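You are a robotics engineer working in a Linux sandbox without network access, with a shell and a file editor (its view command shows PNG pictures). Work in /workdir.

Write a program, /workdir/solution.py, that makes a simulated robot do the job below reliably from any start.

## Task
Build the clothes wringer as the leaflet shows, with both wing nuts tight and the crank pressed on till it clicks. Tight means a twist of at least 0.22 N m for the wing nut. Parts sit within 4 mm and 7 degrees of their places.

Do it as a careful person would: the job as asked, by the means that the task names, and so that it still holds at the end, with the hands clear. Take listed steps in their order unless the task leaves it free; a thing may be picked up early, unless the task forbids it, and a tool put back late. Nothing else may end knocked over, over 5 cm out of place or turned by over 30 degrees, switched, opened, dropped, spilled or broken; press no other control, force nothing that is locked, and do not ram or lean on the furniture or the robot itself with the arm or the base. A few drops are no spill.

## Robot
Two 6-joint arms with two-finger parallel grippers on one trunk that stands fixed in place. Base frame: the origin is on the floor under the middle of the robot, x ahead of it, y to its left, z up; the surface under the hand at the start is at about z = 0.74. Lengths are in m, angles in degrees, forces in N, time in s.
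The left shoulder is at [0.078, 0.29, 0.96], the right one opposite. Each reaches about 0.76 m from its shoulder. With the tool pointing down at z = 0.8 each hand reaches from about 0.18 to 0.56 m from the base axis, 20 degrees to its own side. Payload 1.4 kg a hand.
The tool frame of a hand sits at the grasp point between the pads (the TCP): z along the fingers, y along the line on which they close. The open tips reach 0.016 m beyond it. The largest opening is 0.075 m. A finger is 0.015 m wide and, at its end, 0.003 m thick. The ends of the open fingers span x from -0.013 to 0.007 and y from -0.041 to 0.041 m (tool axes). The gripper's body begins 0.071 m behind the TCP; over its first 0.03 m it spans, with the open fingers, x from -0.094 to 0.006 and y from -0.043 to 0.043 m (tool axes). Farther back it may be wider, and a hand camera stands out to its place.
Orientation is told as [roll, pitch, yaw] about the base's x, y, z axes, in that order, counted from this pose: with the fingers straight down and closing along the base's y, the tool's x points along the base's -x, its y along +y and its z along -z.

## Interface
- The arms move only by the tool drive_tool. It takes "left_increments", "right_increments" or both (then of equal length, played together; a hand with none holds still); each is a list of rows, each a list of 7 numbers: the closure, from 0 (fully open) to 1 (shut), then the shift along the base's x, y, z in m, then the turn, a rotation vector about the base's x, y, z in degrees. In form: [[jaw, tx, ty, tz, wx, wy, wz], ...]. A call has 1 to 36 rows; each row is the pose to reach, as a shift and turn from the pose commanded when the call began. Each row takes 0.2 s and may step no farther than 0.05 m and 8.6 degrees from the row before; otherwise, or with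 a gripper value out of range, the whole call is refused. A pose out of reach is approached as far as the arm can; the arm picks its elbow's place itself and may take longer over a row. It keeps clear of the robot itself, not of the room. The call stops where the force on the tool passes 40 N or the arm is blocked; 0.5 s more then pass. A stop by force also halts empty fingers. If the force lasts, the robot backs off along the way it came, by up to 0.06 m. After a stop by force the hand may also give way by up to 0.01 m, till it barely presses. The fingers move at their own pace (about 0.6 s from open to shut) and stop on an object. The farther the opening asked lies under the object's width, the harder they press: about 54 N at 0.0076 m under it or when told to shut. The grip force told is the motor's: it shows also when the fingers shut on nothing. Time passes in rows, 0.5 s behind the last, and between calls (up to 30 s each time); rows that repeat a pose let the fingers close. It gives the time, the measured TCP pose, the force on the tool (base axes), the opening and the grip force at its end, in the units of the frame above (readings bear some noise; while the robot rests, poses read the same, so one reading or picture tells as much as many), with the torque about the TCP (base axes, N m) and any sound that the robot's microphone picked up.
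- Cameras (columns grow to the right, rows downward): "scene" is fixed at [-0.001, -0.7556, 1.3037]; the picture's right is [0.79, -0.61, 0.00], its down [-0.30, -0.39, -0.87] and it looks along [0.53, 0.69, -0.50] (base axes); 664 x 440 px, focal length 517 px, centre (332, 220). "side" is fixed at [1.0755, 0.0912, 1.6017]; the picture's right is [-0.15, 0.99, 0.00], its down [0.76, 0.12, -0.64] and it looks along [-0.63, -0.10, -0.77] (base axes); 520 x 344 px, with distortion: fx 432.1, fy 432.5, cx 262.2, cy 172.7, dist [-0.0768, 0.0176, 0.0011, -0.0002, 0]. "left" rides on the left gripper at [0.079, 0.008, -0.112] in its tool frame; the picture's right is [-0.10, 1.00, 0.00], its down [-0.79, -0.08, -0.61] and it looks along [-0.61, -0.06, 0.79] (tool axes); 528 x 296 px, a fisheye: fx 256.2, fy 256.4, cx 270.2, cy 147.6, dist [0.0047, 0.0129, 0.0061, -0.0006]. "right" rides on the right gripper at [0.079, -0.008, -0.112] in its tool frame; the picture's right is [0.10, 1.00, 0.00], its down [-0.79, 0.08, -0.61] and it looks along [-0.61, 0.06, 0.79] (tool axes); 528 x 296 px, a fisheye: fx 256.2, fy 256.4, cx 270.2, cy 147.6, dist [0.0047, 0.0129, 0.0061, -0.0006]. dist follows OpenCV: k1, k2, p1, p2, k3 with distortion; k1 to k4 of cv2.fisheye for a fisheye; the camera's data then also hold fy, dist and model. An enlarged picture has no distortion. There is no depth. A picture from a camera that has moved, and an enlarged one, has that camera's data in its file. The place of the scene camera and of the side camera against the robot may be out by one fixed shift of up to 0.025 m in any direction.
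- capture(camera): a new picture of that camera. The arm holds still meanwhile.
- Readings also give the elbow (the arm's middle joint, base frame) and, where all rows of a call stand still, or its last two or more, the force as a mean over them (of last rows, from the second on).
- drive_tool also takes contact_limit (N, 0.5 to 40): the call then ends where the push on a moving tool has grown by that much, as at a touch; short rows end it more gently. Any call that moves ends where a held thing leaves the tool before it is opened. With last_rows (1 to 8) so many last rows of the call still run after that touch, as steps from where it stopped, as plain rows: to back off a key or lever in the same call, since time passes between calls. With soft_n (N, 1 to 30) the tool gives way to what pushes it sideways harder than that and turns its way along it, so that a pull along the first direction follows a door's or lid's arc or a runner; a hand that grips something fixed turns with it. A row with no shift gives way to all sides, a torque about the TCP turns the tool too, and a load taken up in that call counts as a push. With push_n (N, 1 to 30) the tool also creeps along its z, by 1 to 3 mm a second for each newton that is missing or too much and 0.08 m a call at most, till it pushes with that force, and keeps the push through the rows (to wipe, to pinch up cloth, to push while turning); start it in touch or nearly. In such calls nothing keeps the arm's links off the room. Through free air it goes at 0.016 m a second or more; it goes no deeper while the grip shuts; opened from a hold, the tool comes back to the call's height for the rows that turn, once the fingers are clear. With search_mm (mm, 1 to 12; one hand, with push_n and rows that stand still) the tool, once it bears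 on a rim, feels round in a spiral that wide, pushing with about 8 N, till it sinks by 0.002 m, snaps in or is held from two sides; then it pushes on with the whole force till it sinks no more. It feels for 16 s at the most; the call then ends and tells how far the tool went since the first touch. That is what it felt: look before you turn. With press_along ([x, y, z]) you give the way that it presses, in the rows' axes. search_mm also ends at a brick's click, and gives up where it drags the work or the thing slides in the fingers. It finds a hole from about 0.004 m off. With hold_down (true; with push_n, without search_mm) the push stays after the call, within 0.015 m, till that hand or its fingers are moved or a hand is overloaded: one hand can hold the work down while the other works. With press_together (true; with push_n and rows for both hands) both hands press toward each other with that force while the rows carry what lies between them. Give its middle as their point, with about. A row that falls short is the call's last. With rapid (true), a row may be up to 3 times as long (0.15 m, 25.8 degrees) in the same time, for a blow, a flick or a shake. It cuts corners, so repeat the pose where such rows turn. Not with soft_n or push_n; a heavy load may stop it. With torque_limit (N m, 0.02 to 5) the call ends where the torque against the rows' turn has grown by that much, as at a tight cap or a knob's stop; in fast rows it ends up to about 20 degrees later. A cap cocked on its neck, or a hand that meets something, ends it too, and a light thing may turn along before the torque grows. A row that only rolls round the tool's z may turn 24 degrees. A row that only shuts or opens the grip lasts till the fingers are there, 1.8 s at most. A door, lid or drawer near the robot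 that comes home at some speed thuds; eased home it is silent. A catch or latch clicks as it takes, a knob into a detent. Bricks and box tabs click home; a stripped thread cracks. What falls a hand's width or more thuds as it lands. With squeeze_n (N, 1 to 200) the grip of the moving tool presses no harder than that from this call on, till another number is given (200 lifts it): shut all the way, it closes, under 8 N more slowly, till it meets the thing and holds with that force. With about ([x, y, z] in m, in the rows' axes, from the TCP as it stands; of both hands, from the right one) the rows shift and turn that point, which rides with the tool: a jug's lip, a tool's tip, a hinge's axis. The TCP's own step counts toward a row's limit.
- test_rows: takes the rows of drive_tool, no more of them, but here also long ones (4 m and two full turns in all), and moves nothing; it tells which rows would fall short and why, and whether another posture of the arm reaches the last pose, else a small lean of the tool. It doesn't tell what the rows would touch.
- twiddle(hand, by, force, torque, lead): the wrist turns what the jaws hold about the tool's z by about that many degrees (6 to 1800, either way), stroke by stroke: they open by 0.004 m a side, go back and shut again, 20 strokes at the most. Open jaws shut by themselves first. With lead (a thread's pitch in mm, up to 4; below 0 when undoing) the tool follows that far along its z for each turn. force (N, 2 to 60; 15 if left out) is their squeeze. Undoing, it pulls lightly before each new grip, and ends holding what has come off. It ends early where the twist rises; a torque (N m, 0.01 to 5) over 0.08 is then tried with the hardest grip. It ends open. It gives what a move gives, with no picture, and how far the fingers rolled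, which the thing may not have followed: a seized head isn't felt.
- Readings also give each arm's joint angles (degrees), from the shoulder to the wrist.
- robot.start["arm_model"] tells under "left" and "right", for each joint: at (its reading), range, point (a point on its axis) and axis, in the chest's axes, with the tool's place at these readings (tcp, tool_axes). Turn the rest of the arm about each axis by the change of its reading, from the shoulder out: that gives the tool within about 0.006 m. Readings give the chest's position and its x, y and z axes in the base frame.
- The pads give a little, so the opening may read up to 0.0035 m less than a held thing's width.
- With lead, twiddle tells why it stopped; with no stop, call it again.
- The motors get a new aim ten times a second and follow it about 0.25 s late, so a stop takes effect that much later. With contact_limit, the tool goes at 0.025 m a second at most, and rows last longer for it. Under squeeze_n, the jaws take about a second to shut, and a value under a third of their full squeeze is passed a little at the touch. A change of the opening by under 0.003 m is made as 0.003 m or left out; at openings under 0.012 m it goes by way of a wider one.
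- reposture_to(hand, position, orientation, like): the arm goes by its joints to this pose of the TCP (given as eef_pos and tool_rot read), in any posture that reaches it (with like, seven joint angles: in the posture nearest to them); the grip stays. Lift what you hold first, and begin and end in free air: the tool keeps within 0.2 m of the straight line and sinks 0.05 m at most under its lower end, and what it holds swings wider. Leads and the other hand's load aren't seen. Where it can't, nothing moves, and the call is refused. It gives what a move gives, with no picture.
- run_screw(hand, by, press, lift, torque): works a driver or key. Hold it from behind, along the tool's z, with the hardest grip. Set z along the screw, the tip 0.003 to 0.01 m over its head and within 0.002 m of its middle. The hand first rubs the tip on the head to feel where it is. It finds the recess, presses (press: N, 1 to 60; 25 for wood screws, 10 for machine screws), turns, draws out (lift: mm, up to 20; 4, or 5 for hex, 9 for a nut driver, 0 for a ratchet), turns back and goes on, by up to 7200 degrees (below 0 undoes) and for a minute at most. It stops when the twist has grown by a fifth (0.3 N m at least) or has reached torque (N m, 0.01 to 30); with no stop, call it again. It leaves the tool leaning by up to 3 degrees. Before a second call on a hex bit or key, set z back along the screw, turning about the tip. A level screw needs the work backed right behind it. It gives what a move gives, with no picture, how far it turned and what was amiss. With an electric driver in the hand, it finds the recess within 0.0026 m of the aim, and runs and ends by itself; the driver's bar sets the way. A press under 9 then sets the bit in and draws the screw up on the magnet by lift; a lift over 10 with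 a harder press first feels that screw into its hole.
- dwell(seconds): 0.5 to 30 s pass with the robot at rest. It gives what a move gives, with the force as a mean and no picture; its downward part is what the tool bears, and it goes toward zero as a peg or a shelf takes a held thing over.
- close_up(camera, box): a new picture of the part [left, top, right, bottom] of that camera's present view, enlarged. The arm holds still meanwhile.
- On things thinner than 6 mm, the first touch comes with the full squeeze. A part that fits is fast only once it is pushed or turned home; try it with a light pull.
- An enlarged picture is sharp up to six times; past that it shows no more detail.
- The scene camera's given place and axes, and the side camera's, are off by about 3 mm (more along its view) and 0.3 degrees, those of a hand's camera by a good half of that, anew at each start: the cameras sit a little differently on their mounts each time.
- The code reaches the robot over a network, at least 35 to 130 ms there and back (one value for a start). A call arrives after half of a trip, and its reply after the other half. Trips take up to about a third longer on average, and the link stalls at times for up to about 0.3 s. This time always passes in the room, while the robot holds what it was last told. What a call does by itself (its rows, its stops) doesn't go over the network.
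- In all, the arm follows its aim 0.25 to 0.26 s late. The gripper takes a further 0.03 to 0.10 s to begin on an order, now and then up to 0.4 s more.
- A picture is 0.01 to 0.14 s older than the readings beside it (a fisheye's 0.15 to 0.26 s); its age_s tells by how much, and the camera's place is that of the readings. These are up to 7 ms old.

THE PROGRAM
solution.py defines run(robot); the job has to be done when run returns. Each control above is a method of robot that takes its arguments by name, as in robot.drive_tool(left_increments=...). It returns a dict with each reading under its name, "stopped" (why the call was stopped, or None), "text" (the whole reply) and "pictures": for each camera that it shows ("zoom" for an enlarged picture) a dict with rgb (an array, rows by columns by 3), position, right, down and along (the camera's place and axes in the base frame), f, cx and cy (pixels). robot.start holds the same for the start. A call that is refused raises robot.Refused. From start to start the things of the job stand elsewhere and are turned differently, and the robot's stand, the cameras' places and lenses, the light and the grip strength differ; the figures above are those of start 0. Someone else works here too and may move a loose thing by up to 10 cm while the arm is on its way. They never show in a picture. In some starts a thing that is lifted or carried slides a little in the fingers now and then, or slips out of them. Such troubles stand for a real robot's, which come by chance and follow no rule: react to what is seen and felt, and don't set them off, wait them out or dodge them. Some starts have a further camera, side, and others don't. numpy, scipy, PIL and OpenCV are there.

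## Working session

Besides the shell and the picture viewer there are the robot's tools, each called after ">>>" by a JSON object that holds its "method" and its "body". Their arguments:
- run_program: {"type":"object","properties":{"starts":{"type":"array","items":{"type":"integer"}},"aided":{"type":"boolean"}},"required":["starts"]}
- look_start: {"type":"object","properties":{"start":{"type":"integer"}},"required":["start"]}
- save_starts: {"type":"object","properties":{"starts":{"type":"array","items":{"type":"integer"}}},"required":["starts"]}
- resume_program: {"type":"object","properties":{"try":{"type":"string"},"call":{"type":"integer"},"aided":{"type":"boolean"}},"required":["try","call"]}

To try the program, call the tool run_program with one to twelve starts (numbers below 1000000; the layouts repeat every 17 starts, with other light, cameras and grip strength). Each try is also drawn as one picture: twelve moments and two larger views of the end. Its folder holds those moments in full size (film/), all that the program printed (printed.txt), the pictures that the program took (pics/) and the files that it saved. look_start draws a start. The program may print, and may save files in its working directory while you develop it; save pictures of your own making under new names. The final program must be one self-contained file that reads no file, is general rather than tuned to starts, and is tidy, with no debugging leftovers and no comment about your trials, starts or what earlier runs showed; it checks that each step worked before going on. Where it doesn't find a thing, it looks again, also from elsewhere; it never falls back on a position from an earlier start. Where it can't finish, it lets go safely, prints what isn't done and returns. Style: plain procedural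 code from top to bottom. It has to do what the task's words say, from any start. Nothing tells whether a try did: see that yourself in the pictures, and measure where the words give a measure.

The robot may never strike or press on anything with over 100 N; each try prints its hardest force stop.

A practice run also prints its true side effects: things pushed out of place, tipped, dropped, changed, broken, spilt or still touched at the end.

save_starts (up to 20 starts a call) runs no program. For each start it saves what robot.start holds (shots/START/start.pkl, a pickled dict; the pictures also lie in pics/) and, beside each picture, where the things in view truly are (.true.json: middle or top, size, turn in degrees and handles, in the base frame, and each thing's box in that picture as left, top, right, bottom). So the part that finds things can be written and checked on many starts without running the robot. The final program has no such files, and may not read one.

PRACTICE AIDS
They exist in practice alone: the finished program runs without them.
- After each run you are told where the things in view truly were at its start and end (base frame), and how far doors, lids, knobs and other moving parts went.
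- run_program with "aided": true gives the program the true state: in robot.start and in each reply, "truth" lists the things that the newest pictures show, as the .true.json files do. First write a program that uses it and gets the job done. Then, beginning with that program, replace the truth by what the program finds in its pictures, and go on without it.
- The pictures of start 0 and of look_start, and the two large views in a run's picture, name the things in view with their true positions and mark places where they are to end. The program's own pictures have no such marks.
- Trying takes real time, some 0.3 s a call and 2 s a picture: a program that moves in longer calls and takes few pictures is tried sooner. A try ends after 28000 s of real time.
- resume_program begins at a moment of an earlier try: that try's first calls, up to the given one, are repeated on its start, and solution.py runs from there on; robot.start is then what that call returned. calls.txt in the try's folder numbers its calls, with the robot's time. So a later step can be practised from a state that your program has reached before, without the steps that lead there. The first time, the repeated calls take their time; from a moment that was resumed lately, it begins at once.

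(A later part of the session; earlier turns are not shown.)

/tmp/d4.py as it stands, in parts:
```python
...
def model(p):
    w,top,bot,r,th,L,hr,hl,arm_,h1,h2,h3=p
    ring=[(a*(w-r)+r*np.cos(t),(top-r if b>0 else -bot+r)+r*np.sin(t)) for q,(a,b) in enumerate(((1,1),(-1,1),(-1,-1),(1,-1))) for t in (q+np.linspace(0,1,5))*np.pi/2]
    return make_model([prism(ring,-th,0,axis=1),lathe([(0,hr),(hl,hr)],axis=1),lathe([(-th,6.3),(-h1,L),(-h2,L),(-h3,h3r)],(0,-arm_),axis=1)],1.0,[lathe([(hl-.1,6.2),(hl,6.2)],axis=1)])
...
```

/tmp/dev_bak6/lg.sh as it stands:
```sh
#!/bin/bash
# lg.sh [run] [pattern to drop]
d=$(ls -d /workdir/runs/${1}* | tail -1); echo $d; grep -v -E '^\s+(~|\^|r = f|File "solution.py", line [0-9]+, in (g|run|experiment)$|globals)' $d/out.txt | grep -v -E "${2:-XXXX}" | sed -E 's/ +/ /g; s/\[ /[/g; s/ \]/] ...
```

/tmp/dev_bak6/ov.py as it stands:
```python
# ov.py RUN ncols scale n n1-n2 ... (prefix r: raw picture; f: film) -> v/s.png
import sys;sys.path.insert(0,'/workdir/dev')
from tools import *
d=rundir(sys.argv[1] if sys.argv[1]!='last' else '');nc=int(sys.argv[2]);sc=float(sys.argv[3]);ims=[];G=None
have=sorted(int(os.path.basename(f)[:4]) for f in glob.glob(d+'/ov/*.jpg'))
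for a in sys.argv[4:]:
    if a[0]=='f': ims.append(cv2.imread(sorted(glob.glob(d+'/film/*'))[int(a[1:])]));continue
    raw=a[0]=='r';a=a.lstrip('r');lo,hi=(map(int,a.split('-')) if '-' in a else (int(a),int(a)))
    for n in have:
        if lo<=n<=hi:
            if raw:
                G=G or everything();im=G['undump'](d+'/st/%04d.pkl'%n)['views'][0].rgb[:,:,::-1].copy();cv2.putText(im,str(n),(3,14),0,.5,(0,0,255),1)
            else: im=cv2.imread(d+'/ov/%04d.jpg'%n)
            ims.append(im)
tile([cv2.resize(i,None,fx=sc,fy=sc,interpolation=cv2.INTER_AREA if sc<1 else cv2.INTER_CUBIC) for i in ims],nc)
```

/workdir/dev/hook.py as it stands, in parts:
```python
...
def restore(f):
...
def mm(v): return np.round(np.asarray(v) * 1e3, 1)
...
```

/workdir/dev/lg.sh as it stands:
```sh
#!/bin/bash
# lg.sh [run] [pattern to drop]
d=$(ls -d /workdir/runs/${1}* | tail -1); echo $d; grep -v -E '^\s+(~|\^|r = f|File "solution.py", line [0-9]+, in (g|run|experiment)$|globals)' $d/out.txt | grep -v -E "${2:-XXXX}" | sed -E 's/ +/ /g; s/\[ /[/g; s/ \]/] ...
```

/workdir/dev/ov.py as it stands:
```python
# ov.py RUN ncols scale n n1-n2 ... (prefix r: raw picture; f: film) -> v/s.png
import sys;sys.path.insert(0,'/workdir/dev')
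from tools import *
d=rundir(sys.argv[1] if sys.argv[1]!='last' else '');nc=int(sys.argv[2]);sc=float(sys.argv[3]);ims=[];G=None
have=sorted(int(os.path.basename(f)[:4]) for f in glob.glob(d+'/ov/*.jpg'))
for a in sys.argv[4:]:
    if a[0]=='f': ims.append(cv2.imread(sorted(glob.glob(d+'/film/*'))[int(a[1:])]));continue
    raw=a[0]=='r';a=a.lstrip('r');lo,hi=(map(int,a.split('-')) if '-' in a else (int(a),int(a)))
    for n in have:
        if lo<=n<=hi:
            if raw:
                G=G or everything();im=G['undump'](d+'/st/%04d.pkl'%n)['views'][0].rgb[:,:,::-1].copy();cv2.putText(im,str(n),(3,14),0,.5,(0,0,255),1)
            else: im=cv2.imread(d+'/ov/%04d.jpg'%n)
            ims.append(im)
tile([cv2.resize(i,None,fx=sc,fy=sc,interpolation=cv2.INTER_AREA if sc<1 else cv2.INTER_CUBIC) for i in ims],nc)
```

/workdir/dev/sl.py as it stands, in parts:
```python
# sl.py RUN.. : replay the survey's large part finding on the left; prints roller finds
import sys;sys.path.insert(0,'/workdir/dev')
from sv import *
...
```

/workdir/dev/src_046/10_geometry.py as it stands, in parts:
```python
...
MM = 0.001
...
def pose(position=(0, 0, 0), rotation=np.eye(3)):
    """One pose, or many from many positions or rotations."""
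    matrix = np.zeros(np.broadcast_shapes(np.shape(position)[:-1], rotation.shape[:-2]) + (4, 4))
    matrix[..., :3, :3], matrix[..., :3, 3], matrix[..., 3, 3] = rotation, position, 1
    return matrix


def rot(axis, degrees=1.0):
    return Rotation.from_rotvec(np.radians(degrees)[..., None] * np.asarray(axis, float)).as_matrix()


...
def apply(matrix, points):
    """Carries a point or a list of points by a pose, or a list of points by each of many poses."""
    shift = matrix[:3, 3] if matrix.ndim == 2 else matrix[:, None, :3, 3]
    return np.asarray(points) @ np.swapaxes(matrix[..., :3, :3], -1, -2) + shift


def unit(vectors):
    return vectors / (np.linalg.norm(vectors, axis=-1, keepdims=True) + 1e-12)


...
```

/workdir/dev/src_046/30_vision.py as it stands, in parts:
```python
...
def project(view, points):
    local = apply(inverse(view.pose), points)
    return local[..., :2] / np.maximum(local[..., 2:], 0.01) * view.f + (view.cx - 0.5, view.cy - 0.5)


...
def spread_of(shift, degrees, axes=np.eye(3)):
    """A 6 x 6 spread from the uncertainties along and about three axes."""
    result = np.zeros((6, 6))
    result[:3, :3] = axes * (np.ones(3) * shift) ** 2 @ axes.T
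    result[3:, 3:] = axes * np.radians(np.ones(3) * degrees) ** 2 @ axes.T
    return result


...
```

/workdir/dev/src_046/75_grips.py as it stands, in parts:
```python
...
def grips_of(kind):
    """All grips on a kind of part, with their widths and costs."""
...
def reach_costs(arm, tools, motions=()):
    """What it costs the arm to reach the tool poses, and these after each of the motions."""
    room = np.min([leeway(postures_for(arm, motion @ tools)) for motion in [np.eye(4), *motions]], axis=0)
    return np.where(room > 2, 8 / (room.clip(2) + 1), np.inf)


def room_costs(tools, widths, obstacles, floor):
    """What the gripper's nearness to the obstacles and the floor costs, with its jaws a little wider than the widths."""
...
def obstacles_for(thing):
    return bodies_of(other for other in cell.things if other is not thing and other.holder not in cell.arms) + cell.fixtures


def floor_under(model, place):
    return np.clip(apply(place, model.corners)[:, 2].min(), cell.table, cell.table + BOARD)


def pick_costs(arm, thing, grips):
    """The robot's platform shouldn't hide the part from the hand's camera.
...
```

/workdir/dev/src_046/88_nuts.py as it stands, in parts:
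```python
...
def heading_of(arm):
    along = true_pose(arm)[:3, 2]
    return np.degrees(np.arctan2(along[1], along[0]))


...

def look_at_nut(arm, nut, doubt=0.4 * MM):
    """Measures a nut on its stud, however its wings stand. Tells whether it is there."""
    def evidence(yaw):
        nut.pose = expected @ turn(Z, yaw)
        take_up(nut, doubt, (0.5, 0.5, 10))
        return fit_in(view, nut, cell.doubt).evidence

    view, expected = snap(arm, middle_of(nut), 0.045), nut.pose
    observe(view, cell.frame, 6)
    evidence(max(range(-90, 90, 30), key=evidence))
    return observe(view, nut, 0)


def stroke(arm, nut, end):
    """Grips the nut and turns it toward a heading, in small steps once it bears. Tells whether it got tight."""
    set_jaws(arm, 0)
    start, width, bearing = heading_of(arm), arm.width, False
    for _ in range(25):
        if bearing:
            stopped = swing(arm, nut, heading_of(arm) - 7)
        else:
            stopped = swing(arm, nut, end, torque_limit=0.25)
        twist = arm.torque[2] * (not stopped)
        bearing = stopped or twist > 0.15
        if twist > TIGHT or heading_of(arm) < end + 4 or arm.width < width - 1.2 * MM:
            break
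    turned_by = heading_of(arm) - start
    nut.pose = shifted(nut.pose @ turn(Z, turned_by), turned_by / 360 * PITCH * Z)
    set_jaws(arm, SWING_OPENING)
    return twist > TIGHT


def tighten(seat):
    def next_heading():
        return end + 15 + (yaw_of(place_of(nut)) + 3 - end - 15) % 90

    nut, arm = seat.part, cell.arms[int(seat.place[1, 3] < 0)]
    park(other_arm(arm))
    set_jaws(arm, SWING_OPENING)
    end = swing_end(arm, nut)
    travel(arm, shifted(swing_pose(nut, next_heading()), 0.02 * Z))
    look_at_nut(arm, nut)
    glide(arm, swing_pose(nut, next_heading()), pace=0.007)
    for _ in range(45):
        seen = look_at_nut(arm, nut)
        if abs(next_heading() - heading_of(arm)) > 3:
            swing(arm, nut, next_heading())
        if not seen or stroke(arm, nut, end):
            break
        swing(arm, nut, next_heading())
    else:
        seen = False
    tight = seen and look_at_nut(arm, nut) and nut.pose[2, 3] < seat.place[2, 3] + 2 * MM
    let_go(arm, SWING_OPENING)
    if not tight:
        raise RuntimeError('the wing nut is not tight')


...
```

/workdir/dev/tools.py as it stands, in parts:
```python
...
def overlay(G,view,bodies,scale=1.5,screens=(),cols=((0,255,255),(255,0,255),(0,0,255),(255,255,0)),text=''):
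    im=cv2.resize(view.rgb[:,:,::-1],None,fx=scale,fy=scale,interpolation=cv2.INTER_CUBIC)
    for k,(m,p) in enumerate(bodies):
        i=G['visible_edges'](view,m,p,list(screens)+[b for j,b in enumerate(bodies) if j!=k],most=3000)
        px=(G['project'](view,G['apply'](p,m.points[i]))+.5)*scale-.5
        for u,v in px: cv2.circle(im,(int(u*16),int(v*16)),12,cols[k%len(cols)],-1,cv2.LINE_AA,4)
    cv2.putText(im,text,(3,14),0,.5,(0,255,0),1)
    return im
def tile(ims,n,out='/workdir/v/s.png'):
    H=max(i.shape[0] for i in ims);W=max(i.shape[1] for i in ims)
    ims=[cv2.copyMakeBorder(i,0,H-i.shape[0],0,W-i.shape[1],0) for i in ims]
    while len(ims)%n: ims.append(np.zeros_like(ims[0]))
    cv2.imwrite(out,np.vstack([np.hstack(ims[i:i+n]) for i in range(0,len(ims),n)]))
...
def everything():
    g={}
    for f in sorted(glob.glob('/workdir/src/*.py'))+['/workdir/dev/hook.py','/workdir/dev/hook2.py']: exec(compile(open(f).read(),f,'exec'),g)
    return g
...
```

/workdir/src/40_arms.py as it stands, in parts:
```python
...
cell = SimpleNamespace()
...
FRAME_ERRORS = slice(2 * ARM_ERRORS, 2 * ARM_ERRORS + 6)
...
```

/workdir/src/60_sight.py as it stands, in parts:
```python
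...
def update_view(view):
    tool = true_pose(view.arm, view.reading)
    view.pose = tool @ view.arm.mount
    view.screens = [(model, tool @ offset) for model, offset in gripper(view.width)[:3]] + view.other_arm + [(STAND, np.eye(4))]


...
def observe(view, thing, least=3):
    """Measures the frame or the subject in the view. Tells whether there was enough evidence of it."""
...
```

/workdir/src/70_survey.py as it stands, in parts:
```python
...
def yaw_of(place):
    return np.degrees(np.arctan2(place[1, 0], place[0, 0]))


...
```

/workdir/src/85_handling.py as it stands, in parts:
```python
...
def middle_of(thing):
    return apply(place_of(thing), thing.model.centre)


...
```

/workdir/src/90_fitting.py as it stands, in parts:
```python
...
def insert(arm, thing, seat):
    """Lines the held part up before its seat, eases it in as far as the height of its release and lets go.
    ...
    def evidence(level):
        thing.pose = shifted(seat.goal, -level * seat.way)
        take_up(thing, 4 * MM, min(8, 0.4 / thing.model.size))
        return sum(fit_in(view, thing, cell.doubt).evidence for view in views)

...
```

```bash
cd /workdir; dev/lg.sh 046_start50 " settle |fit r wing" | awk -F'[][ ]' '$2>=740 && $2<=960' | cut -c1-130 | grep -v STOPPED | head -120
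```

```text
[741 1242s] fit l wing nut 0.69 n43 x3 e11 [-0.8 1. 2.3] [4.3 3.4 -0.3]
[741 1242s] INSERT l wing nut [20.7 -126. 198.] h4 tilt55 yaw10
[743 1247s] fit l wing nut 0.74 n50 x2 e16 [1.2 0.1 0.1] [0.9 -5.4 -0.1]
[744 1247s] fit l frame 0.67 n43 x1 e10 [-0.8 0.4 -0.8] [0. 0. -0.2]
[744 1247s] fit l wing nut 0.72 n41 x0 e12 [0.4 0.1 -0.] [0. -0.4 0.1]
[744 1247s] M l L26 [16.3 -123.9 221.2] [2.8 -4. 0.1] v [1.8] F [-3. 2. -1.]
[745 1252s] post r True [-122.8 -373.3 285.2]
[746 1252s] fit r frame 0.69 n55 x1 e15 [-0.7 1.3 0.1] [0.2 -0. 0.]
[746 1252s] M r UNSEEN L26 [16.7 -123.9 221.2] [2.8 -4. 0.1] v [1.8] F [-4. 3. -1.]
[747 1252s] fit r frame 0.68 n78 x6 e18 [0.7 -1. -0.9] [-0.1 -0.2 0.5]
[747 1252s] M r L26 [15.9 -124. 221.3] [2.7 -4.2 0.2] v [0.8] F [-4. 3. -1.]
[749 1256s] fit r frame 0.66 n101 x1 e24 [-0.5 -0.5 0.5] [-0. -0.1 0.4]
[750 1256s] fit l frame 0.69 n69 x2 e18 [-1.4 -0.2 0.1] [0. 0.1 -0.2]
[750 1256s] fit l wing nut 0.63 n42 x0 e9 [0.4 0. -0.] [-0. -0.2 -0.1]
[750 1256s] M rl L12 [21. -125.6 205.4] [0.5 0.5 0.3] v [0.7] F [1. -2. -0.]
[752 1258s] fit r frame 0.66 n116 x1 e27 [-0.1 -0.5 0.5] [-0. -0.1 0.3]
[753 1258s] fit l frame 0.71 n72 x1 e21 [-0.8 -0.2 0.4] [0. 0. -0.1]
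[753 1258s] fit l wing nut 0.61 n43 x0 e8 [0.3 -0. -0.] [0.1 -0.2 -0.1]
[753 1258s] fit l wing nut 0.69 n34 x2 e9 BOLD [6.7 0.9 -1.4] [-0.6 3.2 -0.1]
[753 1258s] M rl L4 [21. -125.5 205.2] [0.5 0.4 0.3] v [0.7] F [1. -3. 0.]
[756 1265s] caught True [2.2 -1. 2.6] [0.12 0.07 0.07]
[759 1268s] fit r frame 0.54 n66 x1 e7 [0.5 0.2 -0.2] [-0.1 -0.3 0.1]
[759 1268s] fit r frame 0.72 n69 x3 e20 BOLD [-0.7 -1.9 0.8] [-0. -0.1 2.7]
[760 1268s] fit l frame 0.68 n6 x0 e1 [0.6 -4. -0.8] [-0. -0.1 -0.3]
[760 1268s] fit l wing nut 0.35 n94 x20 e-14 [-1.1 -1.7 11.4] [0.4 0.6 34.]
[760 1268s] fit l wing nut 0.42 n128 x9 e-3 [-1.6 -0.2 0.6] [0.5 -0.1 28.7]
[760 1268s] fit l wing nut 0.69 n143 x9 e36 [-1.6 -0.9 0.6] [-0.2 0.1 29.9]
[760 1268s] fit l wing nut 0.70 n144 x0 e40 [-0.1 -0.3 0.6] [0. -0.1 -0.1]
[760 1268s] fit l wing nut 0.69 n144 x9 e36 [1.5 0.2 0.6] [0. 0.1 -29.6]
[760 1268s] fit l wing nut 0.35 n119 x22 e-16 [-3.9 -3.2 11.7] [0.4 0.8 -24.6]
[760 1268s] fit l wing nut 0.70 n144 x0 e40 [-0.1 -0.3 0.6] [0. -0.1 -0.1]
[760 1268s] fit l wing nut 0.70 n144 x0 e40 [-0.1 -0.3 0.6] [0. -0.1 -0.1]
[760 1268s] sits True [[-0.4, -0.9, 5.3]]
[760 1268s] ended at [20.3 -126.9 203.3] [-0.89 -0.1 106.42]
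[765 1282s] fit r frame 0.66 n64 x7 e13 [-3.2 -1.6 0.3] [0.3 0.1 -1.]
[767 1284s] fit r frame 0.64 n85 x24 e11 [-1.5 1.9 -0.7] [0.3 -0.5 -0.7]
[767 1284s] fit r frame 0.37 n49 x817 e-275 BOLD [3.8 4.4 -16.9] [0.1 0.1 -1.8]
[767 1284s] STROKE [20.8 -126. 202.4] 110 [-0.3 -1.3 0.8] [0. 0.1 -0.] 24
[769 1289s] swing -22 -21.7 34.9 [-5.4 -4.3 -0.4] [0.02 -0.01 0.11]
[772 1294s] fit r frame 0.55 n80 x5 e9 [3.1 0.2 -0.4] [-0.2 -0.4 -0.4]
[772 1294s] fit r frame 0.52 n86 x1 e9 BOLD [3.7 3.7 -0.5] [-0.1 -0.1 -0.3]
[772 1294s] STROKE [20.5 -125.9 202.3] 66 [-3.3 1. -0.7] [0.4 -0.1 -0.] 68
[774 1300s] swing -22 -22.2 14.1 [-5.2 -4.9 -0.1] [-0.02 -0.05 0.11]
[777 1306s] fit r frame 0.62 n94 x3 e18 [-0. 0.2 -0.9] [-0. -0.1 0.2]
[777 1306s] fit r frame 0.52 n51 x1081 e-355 BOLD [-8.2 -2.6 -21.7] [-0.1 0. 0.5]
[777 1306s] STROKE [20.5 -126.1 202.] -23 [-1.4 2.1 -1.5] [0.1 -0.1 0.] 69
[779 1312s] swing -22 -21.8 34.9 [-4. -4.9 0.9] [-0.16 0.01 0.12]
[782 1316s] fit r frame 0.50 n72 x5 e4 [-0.2 -1. -0.] [-0. 0. -0.4]
[782 1316s] fit r frame 0.53 n46 x580 e-188 BOLD [-7.6 -1.1 -21.1] [-0.1 0. 0.3]
[782 1316s] STROKE [20.4 -126.1 201.8] -113 [-0.5 1.6 -1.3] [0. -0.4 0.1] 69
[784 1323s] swing -22 -21.5 14.3 [-0.4 0.1 -0.8] [-0.11 -0.04 0.11]
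[787 1327s] fit r frame 0.48 n69 x4 e3 [-0.8 -1. 0.5] [0. 0. -0.2]
[787 1327s] fit r frame 0.54 n48 x910 e-298 BOLD [-7.3 1.5 -18.6] [0.1 0. 0.5]
[787 1327s] STROKE [20.4 -126.1 201.6] 157 [-1.5 1.6 -1.1] [0.2 -0.5 0.1] 70
[789 1334s] swing -22 -21.9 34.9 [-5.4 -4.5 -0.5] [-0.06 -0.02 0.11]
[792 1339s] fit r frame 0.52 n71 x7 e5 [-0.4 -0.9 0.1] [0. 0. -0.4]
[792 1339s] fit r frame 0.55 n47 x391 e-124 BOLD [-7.9 -0.9 -19.1] [0.1 0. 0.4]
[792 1339s] STROKE [20.3 -126. 201.3] 65 [-1. 1.5 -1.5] [0.3 -0.4 0.1] 69
[794 1345s] swing -22 -22.1 14.1 [0.8 -0.8 -0.4] [-0.16 -0.03 0.06]
[797 1349s] fit r frame 0.59 n84 x5 e13 [1.3 -0.4 0.2] [0. -0. -0.4]
[797 1349s] fit r frame 0.59 n85 x1 e14 BOLD [2.1 4.5 0.5] [-0.1 -0. -0.2]
[797 1349s] STROKE [20.2 -126. 201.] -26 [-2. 2.1 -1.5] [0.4 -0.2 0.] 68
[799 1356s] swing -22 -21.9 34.7 [0. 0.1 0.3] [-0.19 0.01 0.12]
[802 1361s] fit r frame 0.54 n88 x41 e-3 [-2.7 0.9 0.] [0.1 -0. 0.9]
[802 1361s] fit r frame 0.67 n90 x2 e22 BOLD [1.9 10. 0.] [0.1 0. -0.1]
[802 1361s] STROKE [20.6 -126.5 201.3] -115 [-3.7 -4.8 -1.8] [0.3 -0.4 0.1] 68
[804 1368s] swing -22 -23.1 14.1 [-5.8 -5.8 -0.5] [0.09 0.04 0.11]
[807 1373s] fit r frame 0.61 n89 x4 e15 [-0.8 0.8 -0.2] [-0. -0.1 -0.1]
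[807 1373s] fit r frame 0.64 n89 x3 e18 BOLD [1.3 13.8 -0.1] [0. 0. 0.5]
[808 1375s] STROKE [20.5 -127.2 201.1] 160 [0.2 -0.8 -1.] [0. -0. 0.] 73
[811 1381s] swing -22 -22.5 33.9 [-2.2 -3.6 0.1] [-0.08 0.08 0.07]
[814 1385s] fit r frame 0.62 n88 x2 e17 [0.3 1.3 -0.] [-0. -0. -0.2]
[815 1387s] STROKE [20.6 -127.4 200.8] 57 [-1.6 -3. -5.2] [-0.4 0.7 -0.2] 60
[817 1392s] swing -22 -23.0 14.3 [-4.7 -6. -0.6] [0.17 -0.07 0.1]
[820 1396s] fit r frame 0.63 n88 x2 e18 [0.3 1.3 0.2] [0. -0.1 -0.1]
[821 1398s] STROKE [20.3 -127.9 200.6] -22 [0.9 -2. -1.8] [0.1 -0.2 0.1] 71
[823 1404s] swing -22 -22.6 34.4 [-3.6 -5.4 0.2] [0.11 -0.01 0.14]
[826 1408s] fit r frame 0.60 n89 x4 e14 [-0.6 0.9 -0.] [-0. 0.1 -0.1]
[826 1408s] fit r frame 0.61 n41 x1761 e-579 BOLD [-8.7 24.1 -24.7] [-0.1 -0. 3.1]
[827 1411s] STROKE [20.3 -128.2 200.2] -119 [3.3 -3.4 -5.8] [0. 0.3 -0.1] 64
[829 1416s] swing -22 -22.2 14.3 [-4.7 -5.8 1.] [0.09 -0.13 0.09]
[832 1421s] fit r frame 0.56 n89 x6 e10 [-0.7 -1.2 -0.2] [-0. -0.1 0.4]
[832 1421s] fit r frame 0.57 n89 x0 e13 BOLD [0.2 -1.2 -0.2] [-0. -0. 0.1]
[832 1421s] STROKE [20.2 -128.5 199.9] 156 [-1.2 2.5 -0.9] [0.2 -0.3 0.1] 67
[834 1428s] swing -22 -21.9 34.2 [-2.4 -3.2 -0.7] [-0.09 -0.06 0.06]
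[837 1432s] fit r frame 0.51 n94 x31 e-2 [-0.1 2.6 -2.8] [0.2 -0.2 0.2]
[837 1432s] fit r frame 0.55 n52 x1375 e-452 BOLD [-8.9 -1.6 -23.2] [-0. -0. 1.4]
[837 1432s] STROKE [20.3 -128.7 199.5] 64 [-1.6 2. -0.7] [0.2 -0.4 0.1] 70
[839 1439s] swing -22 -22.2 13.9 [-4.8 -6. 0.2] [0.05 -0.02 0.12]
[842 1443s] fit r frame 0.57 n65 x1 e9 [0.6 -0.4 0.3] [-0.1 -0.1 0.1]
[842 1443s] fit r frame 0.40 n74 x1042 e-349 BOLD [5.3 20. -22.7] [0.2 -0. 0.8]
[842 1443s] STROKE [19.8 -128.8 199.3] -27 [-2.2 3.2 -1.4] [0.1 0. -0.] 66
[844 1450s] swing -22 -21.9 34.4 [-3.5 -4.6 0.4] [-0.19 -0.01 0.1]
[847 1454s] fit r frame 0.60 n96 x11 e13 [-0.5 1.5 -2.2] [-0.2 0.1 -0.]
[847 1454s] fit r frame 0.51 n79 x3 e6 BOLD [-0.2 -0. -1.2] [-0.4 0. 0.2]
[847 1454s] STROKE [20.1 -129.1 199.5] -115 [-1.7 1.5 -0.8] [0.4 -0.4 0.1] 70
[849 1460s] swing -22 -22.0 14.1 [-3.1 -3.9 0.7] [-0.13 0.06 0.11]
[852 1465s] fit r frame 0.59 n88 x3 e14 [0.4 0.1 1.5] [0. -0.1 0.1]
[852 1465s] fit r frame 0.58 n78 x2 e12 BOLD [0.4 0.3 1.3] [0.1 -0.1 0.1]
[852 1465s] STROKE [19.8 -129. 199.3] 153 [-1.8 1. -2.] [0.2 -0.3 0.1] 67
[854 1471s] swing -22 -22.4 34.4 [0.6 -1.3 -1.] [-0.13 0.04 0.05]
[857 1476s] fit r frame 0.62 n85 x5 e16 [0.3 1.1 0.9] [0.1 -0. -0.3]
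[857 1476s] STROKE [19.9 -129.2 199.2] 62 [-0.5 1.9 -2.1] [0.3 -0.3 0.1] 67
[859 1483s] swing -22 -22.1 14.1 [-3.6 -4. 0.] [-0.09 0.05 0.11]
[862 1488s] fit r frame 0.60 n89 x3 e15 [0.5 0.8 0.1] [0. 0.1 -0.3]
[862 1488s] fit r frame 0.56 n69 x0 e10 BOLD [0.7 -0.1 0.1] [-0. -0.1 0.]
[862 1488s] STROKE [20. -129.4 198.7] -25 [-2. 2.2 -0.1] [0.1 -0.3 0.1] 66
[864 1495s] swing -22 -21.8 34.9 [-1.7 -2.3 0.1] [-0.11 0.07 0.04]
[867 1500s] fit r frame 0.53 n92 x15 e6 [-0.7 1.3 -2.2] [0. -0. 0.1]
[867 1500s] fit r frame 0.54 n51 x1221 e-401 BOLD [-10.2 -1.4 -23.7] [-0.1 -0. 1.9]
[867 1500s] STROKE [19.9 -129.3 198.4] -114 [-1.9 1.6 -0.1] [0.3 -0.4 0.1] 70
[869 1506s] swing -22 -21.9 14.1 [0.5 -1.4 -0.1] [-0.14 0.08 0.06]
[872 1510s] fit r frame 0.58 n90 x1 e14 [0.5 0.9 -0.6] [0. 0.1 -0.1]
[872 1510s] fit r frame 0.61 n112 x2 e20 BOLD [0.9 3.7 -0.7] [0.1 0. 0.]
[872 1510s] STROKE [20.1 -129.5 198.] 155 [-1.3 2.1 -0.] [0.2 -0.4 0.1] 67
[874 1517s] swing -22 -22.1 34.3 [-2.7 -5.3 -0.3] [-0.14 -0.03 0.1]
[877 1522s] fit r frame 0.66 n77 x3 e17 [-0.1 1.1 0.3] [-0.1 -0.1 -0.2]
[877 1522s] STROKE [20.1 -129.5 198.] 64 [-1.6 0.8 -1.7] [0.3 -0.5 0.1] 69
[879 1528s] swing -22 -21.9 14.1 [-2.9 -4.4 -0.2] [-0.13 0.01 0.08]
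[882 1534s] fit r frame 0.63 n81 x0 e17 [0. 0.3 -0.2] [-0. 0. 0.1]
```

```bash
cd /workdir; cat > /tmp/e2.py <<'E'
import sys; sys.path.insert(0,'/workdir/dev'); from sub import *
sub('88',
("""    observe(view, cell.frame, 6)
    evidence(max(range(-90, 90, 30), key=evidence))
    return observe(view, nut, 0)
""","""    evidence(max(range(-90, 90, 30), key=evidence))
    seen = observe(view, nut, 0)
    observe(view, cell.frame, 6)
    return seen


def follow_nut(arm, seat, slide):
    \"\"\"Measures a nut that is known to be on its stud, while the frame may have slid by so much under the hand.\"\"\"
    nut = seat.part
    nut.pose = pose((*seat.place[:2, 3], nut.pose[2, 3]), rot(Z, yaw_of(nut.pose)))
    cell.doubt[FRAME_ERRORS, FRAME_ERRORS] += spread_of((slide, slide, 0), (0, 0, 100 * slide))
    return look_at_nut(arm, nut, np.array([0.2, 0.2, 0.4]) * MM)
"""),
("def look_at_nut(arm, nut, doubt=0.4 * MM):","def look_at_nut(arm, nut, doubt):"),
("heading_of(arm) - 7)","heading_of(arm) - 5)"),
("""    look_at_nut(arm, nut)
    glide""","""    follow_nut(arm, seat, MM)
    glide"""),
("seen = look_at_nut(arm, nut)\n","seen = follow_nut(arm, seat, MM) or follow_nut(arm, seat, 5 * MM)\n"),
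("""    tight = seen and look_at_nut(arm, nut) and nut.pose[2, 3] < seat.place[2, 3] + 2 * MM
""","""    tight = seen and nut.pose[2, 3] < seat.place[2, 3] + 2 * MM and follow_nut(arm, seat, 4 * MM)
"""))
E
python3 /tmp/e2.py; dev/lg.sh 046_start51 " settle " | awk -F'[][ ]' '$2>=640 && $2<=700 || /^wing/' | cut -c1-130 | grep -v -E "STOPPED|swing|STROKE" | tail -48 | head -40
```

```text
[652 1159s] fit l frame 0.78 n79 x1 e28 [-0.7 0.1 2.8] [0.1 0. 0.2]
[652 1159s] fit l wing nut 0.25 n110 x3 e-19 [-0. 0.5 -0.] [-0.2 0. -16.3]
[652 1159s] fit l wing nut 0.37 n108 x10 e-9 [0.1 -2. -0.] [0.7 0.1 29.1]
[652 1159s] fit l wing nut 0.67 n78 x9 e17 [0.9 -2.1 -0.] [0.1 0.1 28.7]
[652 1159s] fit l wing nut 0.68 n79 x0 e20 [0.4 0.2 0.] [-0.1 0.1 -1.]
[652 1159s] fit l wing nut 0.68 n81 x10 e18 [-0.4 2.2 -0.1] [-0.5 -0.3 -30.4]
[652 1159s] fit l wing nut 0.24 n113 x43 e-34 [1.8 -3.2 -0.9] [-0.3 0.1 14.9]
[652 1159s] fit l wing nut 0.68 n79 x0 e20 [0.4 0.2 0.] [-0.1 0.1 -1.]
[652 1159s] fit l wing nut 0.68 n79 x0 e20 [0.4 0.2 0.] [-0.1 0.1 -1.]
[661 1169s] fit l frame 0.76 n117 x7 e37 [-1.1 0.4 -0.2] [0. -0.3 -1.]
[661 1169s] fit l wing nut 0.30 n115 x15 e-18 [0.3 -0.5 0.2] [-0. 0.2 -28.9]
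[661 1169s] fit l wing nut 0.29 n122 x61 e-37 [-1. -2.4 -0.1] [0.2 -0.2 -22.9]
[661 1169s] fit l wing nut 0.39 n98 x119 e-43 [1.9 3.6 0.6] [-0.1 0.2 15.5]
[661 1169s] fit l wing nut 0.71 n107 x8 e29 [-1.8 -3.6 0.1] [0.6 0.5 23.8]
[661 1169s] fit l wing nut 0.71 n109 x3 e31 [-0.2 -0.2 0.1] [0.6 0.6 -6.1]
[661 1169s] fit l wing nut 0.41 n112 x19 e-8 [-1.5 0.5 -0.] [0.8 -0.1 -27.7]
[661 1169s] fit l wing nut 0.71 n109 x3 e31 [-0.2 -0.2 0.1] [0.6 0.6 -6.1]
[661 1169s] fit l wing nut 0.71 n109 x3 e31 [-0.2 -0.2 0.1] [0.6 0.6 -6.1]
[663 1172s] == CK wing nut wall 2625 cpu 319
[664 1177s] TAKE r wing nut [-196. 144.9 15.2] w11 tilt27 yaw7 [-2.7 10.4 5.5]
[667 1184s] fit r wing nut 0.75 n124 x2 e40 [-2.4 -4.5 -1.1] [-1.2 -0.8 -2.3]
[669 1186s] fit r wing nut 0.74 n124 x4 e39 [-0.6 0.9 -0.4] [1. -0.4 0.6]
[671 1188s] fit r wing nut 0.72 n123 x0 e37 [-0.1 0. 0.] [0.1 -0.3 0.2]
[672 1190s] took 10.1 [-0.2 0.5 0.] [0. 0. 0.1]
[674 1192s] fit r wing nut 0.70 n97 x1 e27 [0.3 0.3 -0.9] [-0.2 0.8 0.5]
[674 1192s] SETDOWN [-61.1 -240.9 13.4] tilt61 yaw48
[676 1199s] fit r wing nut 0.68 n99 x1 e26 [0.2 0. 0.] [-1. 0.1 0.4]
[679 1204s] TAKE r wing nut [-61.1 -240.9 18.4] w4 tilt50 yaw-30 [15.3 0. 19.8]
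[682 1210s] fit r wing nut 0.27 n135 x23 e-28 [8. 12.1 -6.7] [-6.1 -3.5 -7.3]
[682 1210s] fit r wing nut 0.29 n115 x22 e-23 BOLD [12.8 16.5 -11.7] [25.3 10.5 22.7]
wing nut: the wing nut is not where it was
[683 1212s] RECOVER
[687 1218s] fit l frame 0.75 n77 x0 e25 [0. -0.4 -0.8] [-0.1 0.2 0.2]
[687 1218s] SEARCH wing nut
[690 1224s] fit r frame 0.66 n182 x4 e42 [2.9 2.7 -3.5] [0.1 0.1 -0.]
[692 1227s] fit r frame 0.64 n122 x1 e27 [-0.6 0.8 0.1] [0.2 0.3 -0.]
wing nut: no grip on the wing nut is in reach
[692 1227s] RECOVER
[696 1237s] fit l frame 0.73 n78 x1 e24 [-0.5 -0.9 -0.6] [-0.1 0.2 0.]
wing nut: no grip on the wing nut is in reach
```

```bash
cd /workdir; python3 dev/ov.py 046_start51 3 0.7 674-692; cat > /tmp/a.py <<'E'
import sys; sys.path.insert(0,'dev'); from tools import *
g=everything(); globals().update(g)
d=restore('runs/046_start51/st/0696.pkl')
print(cell.frame.pose[:3,3],cell.table)
for t in cell.things:
    if t.holder is None: print(t.kind,mm(t.pose[:3,3]),np.round(t.pose[:3,2],2),round(yaw_of(t.pose)))
nut=[t for t in cell.things if t.holder is None and t.kind=='wing nut'][0]
gr=grips_of('wing nut')
for arm in cell.arms:
    p=pick_costs(arm,nut,gr); print(arm.name,p.min(),(p<1e3).sum())
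    tools=nut.pose@gr.poses
    r=reach_costs(arm,tools,(pose(-0.045 * tools[:, :3, 2]), pose(0.04 * Z))); print((r<1e3).sum())
    i=np.flatnonzero(r<1e3)
    if len(i):
        rc=room_costs(tools[i],gr.widths[i],obstacles_for(nut),floor_under(nut.model,nut.pose)); print((rc<1e3).sum(), np.unique(gr.widths[i][rc<1e3]))
print(floor_under(nut.model,nut.pose), apply(nut.pose,nut.model.corners)[:,2].min())
E
python3 /tmp/a.py
```

```text
[0.56 0.01 0.74] 0.7409909305303294
frame [555.4  13.3 741. ] [ 0. -0.  1.] 0
parts board [389.4  16.9 740.4] [0. 0. 1.] 0
crank [ 398.8 -198.1  761.4] [-0.01  1.    0.05] -28
feed board [ 496.1 -418.1  758. ] [-0.01  0.02  1.  ] 91
feed board [494.5 390.1 758.6] [-0.01  0.01  1.  ] 90
wing nut [ 500.2 -218.   758.5] [ 0.41  0.75 -0.51] 152
left inf 0
28
0 []
right inf 0
77
1 [0.04]
0.7457790985999032 0.7457790985999032
```

View /workdir/v/s.png

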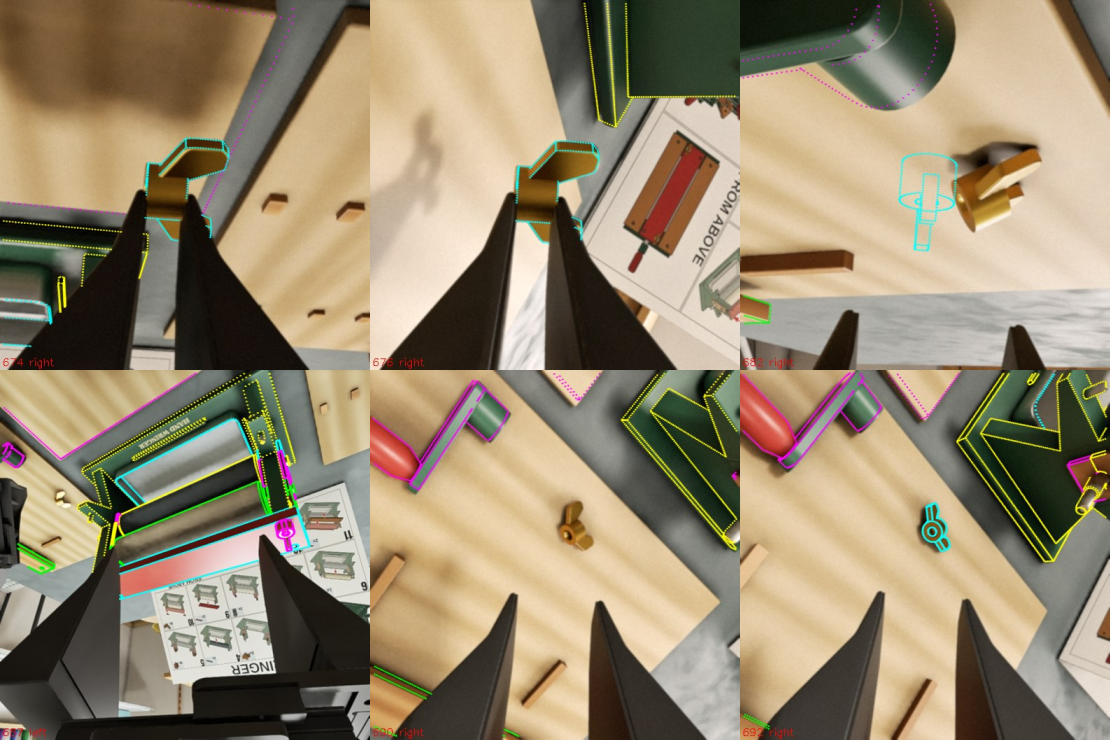

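```bash
cd /workdir; sed -n 1,245p src/65_search.py
```

```text
# ---------------------------------------------------------------- finding things on the table

UPRIGHT = np.eye(3)
NUT_ON_ITS_SIDE = [rot(X, 90) @ rot(Z, roll) for roll in (19, -19)]
BOARD = 8 * MM
PLANKS = ('bridge', 'feed board')
LARGE_PARTS = ('drip pan', 'grey roller', 'cream roller', 'crank', *PLANKS)
SMALL_PARTS = ('bottom bearing', 'tall bearing', 'pinned bearing', 'spring', 'wing nut')
WHITE = np.log(255 + 25)
TINTS = {'drip pan': (0.55, 0, 0.02), 'grey roller': (0.25, -0.035, 0), 'cream roller': (0.53, 0.02, 0.045),
         'crank': (-0.18, 0.58, 0.11), 'bridge': (0.03, 0.45, 0.09), 'feed board': (0.28, 0.18, 0.31)}


def turned(rotations, first, last, step):
    return [rot(Z, yaw) @ rotation for rotation in rotations for yaw in np.arange(first, last, step)]


def ways_to_lie(kind, toppled=False):
    """The rotations in which a kind of part may be found."""
    if kind == 'spring':
        return turned([UPRIGHT], 0, 360, 90) + turned([rot(X, lean) @ rot(Z, spin) for lean in (90, 58) for spin in (0, 120, 240)], 0, 360, 15)
    if kind == 'wing nut':
        return turned([UPRIGHT] + toppled * [rot(X, 180)], 0, 180, 12) + turned(NUT_ON_ITS_SIDE + toppled * [rot(X, 112)], 0, 360, 12)
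    if kind == 'crank':
        return turned([rot(Y, -90)] + toppled * [rot(Y, 90)], 0, 360, 10)
    if 'bearing' in kind:
        standing = turned([UPRIGHT], 0, 180, 12)
        leaning = [rot(Y, lean) @ rotation for lean in (20, -20) for rotation in standing]
        return standing + leaning + toppled * turned([rot(X, 180), rot(X, 90), rot(Y, 90)], 0, 360, 12)
    if kind == 'parts board':
        return turned([UPRIGHT], -3 - 9 * toppled, 4 + 9 * toppled, 3)
    return turned([UPRIGHT], 0, 360, 4) if toppled else turned([UPRIGHT, rot(Z, 180)][:1 + (kind == 'grey roller')], 82, 99, 4)


def resting(kind, rotation, point, level):
    """The pose of a part that is turned so and rests at that level, its middle over the point."""
    model = FRAME if kind == 'frame' else MODELS[kind]
    middle = rotation @ model.centre
    return pose((point[0] - middle[0], point[1] - middle[1], level - (model.corners @ rotation[2]).min()), rotation)


def masked_responses(view, shrink, known):
    """The edge maps of the view, blank at known bodies; of large ones, on which parts may lie, only at their edges."""
    maps = responses(view, shrink).copy()
    mask = np.zeros(maps.shape[1:], np.uint8)
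    for model, place in list(known) + view.screens:
        if model.size > 0.1:
            pixels = project(view, apply(place, model.points[visible_edges(view, model, place, most=3000)]))
            mask[tuple((pixels[:, ::-1] / shrink).astype(int).T)] = 1
        for corners in model.pieces if model.size <= 0.1 else ():
            points = apply(place, corners)
            if apply(inverse(view.pose), points)[:, 2].min() > 0.02:
                cv2.fillConvexPoly(mask, cv2.convexHull(((project(view, points) + 0.5) / shrink).astype(np.int32)), 1)
    mask = cv2.dilate(mask, np.ones((2 * round(4 / shrink) + 1,) * 2))
    mask[[0, -1]] = mask[:, [0, -1]] = 1
    maps[:, mask > 0] = 0.1
    return maps


def scan(view, maps, shrink, model, place, offsets):
    """The best of the offsets from a pose for the model's edges, as (score, pose)."""
    index = visible_edges(view, model, place, most=120, anywhere=True)
    index = index[np.searchsorted(np.cumsum(model.lengths[index]), np.linspace(0.005, 0.995, 90) * model.lengths[index].sum())]
    points = apply(place, model.points[index])
    normals = edge_pixels(view, points, model.tangents[index] @ place[:3, :3].T)[1]
    ways = np.round(np.arctan2(normals[:, 1], normals[:, 0]) * 8 / np.pi).astype(int) % 8
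    points = apply(inverse(view.pose), points).astype(np.float32)
    for some, kept in ((slice(2, None, 5), len(offsets) // 12 + 1), (slice(None), 1)):
        x, y, z = points[some].T[:, None] + (offsets @ view.pose[:3, :3]).astype(np.float32).T[:, :, None]
        scale = np.float32(view.f / shrink) / np.maximum(z, 0.02)
        rows = (y * scale + (view.cy / shrink + 0.5)).astype(np.int32).clip(0, maps.shape[1] - 1)
        columns = (x * scale + (view.cx / shrink + 0.5)).astype(np.int32).clip(0, maps.shape[2] - 1)
        scores = maps[ways[some], rows, columns].mean(1)
        offsets, best = offsets[np.argsort(-scores)[:kept]], scores.max()
    return best, shifted(place, offsets[0])


def candidates(view, kind, rotations, level, low, high, known=(), count=6):
    """The likeliest poses of a kind of thing whose middle lies between two corners of the table's plane."""
    model = FRAME if kind == 'frame' else MODELS[kind]
    step, tile = (4 * MM, 0.12) if model.size > 0.1 else (1.6 * MM, 0.05)
    depth = np.linalg.norm(np.r_[(np.array(low) + high) / 2, level] - view.pose[:3, 3])
    shrink = int(np.clip(round(0.7 * step * view.f / depth), 1, 6))
    maps = masked_responses(view, shrink, known)
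    steps = np.arange(-tile / 2, tile / 2, step)
    offsets = block(steps, steps, (0,))
    found = []
    for centre in block(*(np.arange(a + tile / 2, b + tile / 2, tile) for a, b in zip(low, high)), (level,)):
        if in_picture(view, project(view, centre), -0.4 * tile * view.f / depth):
            found += [scan(view, maps, shrink, model, resting(kind, rotation, centre, level), offsets) for rotation in rotations]
    chosen = []
    for score, place in sorted(found, key=lambda entry: -entry[0]):
        alike = sum(np.linalg.norm(apply(place, model.centre) - apply(other, model.centre)) < 0.012 for other in chosen)
        if alike < 2 and len(chosen) < count:
            chosen.append(place)
    return chosen


def on_level(view, pixel, level):
    """The point at that height which a pixel shows."""
    ray = view.pose[:3, :3] @ ((pixel[0] - view.cx) / view.f, (pixel[1] - view.cy) / view.f, 1)
    return view.pose[:3, 3] + ray * (level - view.pose[2, 3]) / min(ray[2], -0.05)


def busy_spots(view, known, level):
    """The points at a level around which edges gather that no known body explains, the busiest first."""
    scale = view.f / np.linalg.norm(on_level(view, np.array(view.rgb.shape[1::-1]) / 2, level) - view.pose[:3, 3]) / 2
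    maps = np.array([cv2.GaussianBlur(layer, (0, 0), 7 * MM * scale) for layer in masked_responses(view, 2, known)])
    busy = np.sort(maps, axis=0)[2:6].mean(0)
    rows, columns = np.nonzero((busy > 0.125) & (busy >= cv2.dilate(busy, np.ones((int(0.02 * scale) | 1,) * 2))))
    return [on_level(view, (2 * columns[k], 2 * rows[k]), level) for k in np.argsort(-busy[rows, columns])[:12]]


def holes_seen(view, model, place):
    """Evidence from whether a plank's holes look dark; its straight edges alone could be those of any board."""
    evidence = 0.0
    for hole in model.holes:
        points = apply(place, np.vstack([hole, hole + block((-5, 5), (-5, 5), (0,)) * MM]))
        pixels = project(view, points)
        if in_picture(view, pixels).all() and not screened(view.screens, view.pose[:3, 3], points).any():
            inside, *around = (view.tones[round(row), round(column)].mean() for column, row in pixels)
            evidence += 100 * (np.clip(min(around) - inside, 0, 0.5) - 0.25)
    return evidence


def tones_of(view, kind, place, known):
    """A large part's red, green and blue tones in the view, or None if they don't show."""
    line = block((0,), (-25, -35, -45), (-54.5,)) if kind == 'crank' else block((0,), range(-80, 81, 20), (5,))
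    points = apply(place, line * MM)
    pixels = project(view, points)
    pixels = pixels[in_picture(view, pixels) & ~screened(known + view.screens, view.pose[:3, 3], points)]
    if kind not in TINTS or not len(pixels):
        return None
    return np.median([view.tones[round(row), round(column)] for column, row in pixels], axis=0)


def tint_seen(view, kind, tones):
    """Evidence from a large part's colour: how much lighter than the picture it is, and how much redder and yellower than grey."""
    lighter, redder, yellower = TINTS[kind]
    expected = np.median(view.tones[::8, ::8, 1]) + lighter + np.array([redder, 0, -yellower])
    red, green, blue = tones - expected.clip(None, WHITE)
    weights = (50, 90, 150) if kind in ('crank', 'bridge') else (160 if 'roller' in kind else 100, 250, 250)
    return max(30 - np.linalg.norm(np.array([green, red - green, green - blue]) * weights), -60)


def weigh(views, kind, place, known, in_line=True):
    """Fits a supposed part to the views, one after the other, and sums up the evidence for it.

    In line means that the pose already matches the first view.
    """
    model = MODELS[kind]
    spread = spread_of(5 * MM, (6, 6, 8)) if model.size < 0.1 else spread_of((8 * MM, 8 * MM, 2 * MM), (0.5, 0.5, 2))
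    find = SimpleNamespace(kind=kind, evidence=0.0, score=0.0, sightings=0, reds=[])
    for view in views:
        slack, pivot = spread + spread_of(1.5 * MM, 0.5), apply(place, model.centre)
        if in_line and view is views[0]:
            fit = refine([view], [(model, place)], pivot, slack, (8, 6, 4, 3), known)
        else:
            fit = register(view, (model, place), pivot, slack + spread_of(model.size / 60, 0), known, tries=2)
        if fit.count > 12:
            find.evidence += fit.count * (fit.score - 0.4) + holes_seen(view, model, fit.motion @ place)
            tones = tones_of(view, kind, fit.motion @ place, known)
            if tones is not None:
                find.evidence += tint_seen(view, kind, tones)
                find.reds.append(tones[0])
            if fit.score > GOOD_FIT:
                place, spread = fit.motion @ place, inverse(inverse(slack) + fit.information)
                find.score, find.sightings = max(find.score, fit.score), find.sightings + 1
        if not find.sightings:
            break
    find.place, find.middle = place, apply(place, model.centre)
    return find


def lacking(kind):
    return 1 + (kind in SMALL_PARTS or kind == 'feed board') - sum(thing.kind == kind for thing in cell.things)


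def overlap(first, second):
    """Whether one of two bodies has matter deep within the other's bounds."""
    for (model, place), (other, other_place) in ((first, second), (second, first)):
        cores = apply(inverse(other_place) @ place, 0.7 * model.outline + 0.3 * model.centre)
        if (distances(other, cores, 0.0) < -1.5 * MM).mean() > 0.02 or np.linalg.norm(cores.mean(0) - other.centre) < 0.012:
            return True
    return False


def accept(finds):
    """Takes the best find at each place for true, as far as such parts are lacking."""
    taken = parts_known() + cell.fixtures
    for find in sorted(finds, key=lambda find: -find.evidence):
        body = MODELS[find.kind], find.place
        evidence, score = (12, 0.52) if find.kind in SMALL_PARTS else (50, 0.58 if 'roller' in find.kind else 0.62)
        if find.evidence > evidence and find.score > score and not any(overlap(body, other) for other in taken):
            taken.append(body)
            if lacking(find.kind):
                cell.things.append(make_thing(find.kind, find.place))


def with_rollers_paired(finds):
    """The rollers differ in little but their lightness, so of the finds of both only the best pair is kept."""
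    greys, creams = ([find for find in finds if find.kind == kind and find.score > 0.58 and find.reds]
                     for kind in ('grey roller', 'cream roller'))
    pairs = [[grey, cream] for grey in greys for cream in creams
             if np.linalg.norm(grey.middle - cream.middle) > 0.04 and np.mean(cream.reds) > np.mean(grey.reds) - 0.02]
    best = max(pairs, key=lambda pair: sum(max(find.evidence, 0) for find in pair), default=greys + creams)
    return best + [find for find in finds if 'roller' not in find.kind]


def parts_known(but=None):
    return bodies_of(thing for thing in cell.things if thing.kind != 'parts board' and thing is not but)


def find_large_parts(areas, kinds, reach, toppled=False):
    """Looks within reach of the middles of some areas, a list of (middle, views).

    The planks come last: when other parts are known, their straight edges mislead less.
    """
    for some in ([kind for kind in kinds if kind not in PLANKS], [kind for kind in kinds if kind in PLANKS]):
        known, finds = parts_known(), []
        for kind in filter(lacking, some):
            level = cell.table + BOARD * (0 if kind == 'parts board' else 1 + (kind in PLANKS))
            for middle, views in areas:
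                finds += [weigh([view] + [other for other in views if other is not view], kind, place, known)
                          for view in views for place in candidates(view, kind, ways_to_lie(kind, toppled), level,
                                                                    middle[:2] - reach, middle[:2] + reach, known)]
        accept(with_rollers_paired(finds))


def find_small_parts(views, kinds, toppled=False):
    known, finds = parts_known(), []
    steps = np.arange(-15, 16, 1.5) * MM
    for view in views:
        maps = masked_responses(view, 3, known)
        for spot in busy_spots(view, known, cell.table + 0.02) if any(map(lacking, kinds)) else ():
            if any(find.score > 0.62 and find.sightings > 1 and np.linalg.norm(find.middle - spot) < 0.02 for find in finds):
                continue
            for kind in filter(lacking, kinds):
                scans = [scan(view, maps, 3, MODELS[kind], resting(kind, rotation, spot, cell.table + 0.006), block(steps, steps, (0,)))
                         for rotation in ways_to_lie(kind, toppled)]
                finds += [weigh([view] + [other for other in views if other is not view], kind, place, known)
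                          for score, place in sorted(scans, key=lambda entry: -entry[0])[:3] if score > (0.24 if kind == 'spring' else 0.3)]
    accept(finds)
```

```bash
cd /workdir; cat > /tmp/a.py <<'E'
import sys; sys.path.insert(0,'dev'); from tools import *
g=everything(); globals().update(g)
vs=[restore(f'runs/046_start51/st/{n:04d}.pkl')['views'][0] for n in (682,690,692)]
d=restore('runs/046_start51/st/0696.pkl')
nut=[t for t in cell.things if t.holder is None and t.kind=='wing nut'][0]
ims=[]
for row in (0,1):
  for v in vs:
    update_view(v)
    c=project(v,middle_of(nut)); h=int(v.f*0.03/np.linalg.norm(middle_of(nut)-v.pose[:3,3]))
    s=190/h
    im=overlay(g,v,[(nut.model,nut.pose)] if row else [],s)
    x,y=(c*s).astype(int); im=cv2.copyMakeBorder(im,200,200,200,200,0)
    ims.append(im[y+10:y+390,x+10:x+390]); print(unit(middle_of(nut)-v.pose[:3,3]))
tile(ims,3)
E
python3 /tmp/a.py
```

```text
[ 0.87 -0.36 -0.33]
[ 0.36  0.   -0.93]
[ 0.38  0.47 -0.79]
[ 0.87 -0.36 -0.33]
[ 0.36  0.   -0.93]
[ 0.38  0.47 -0.79]
```

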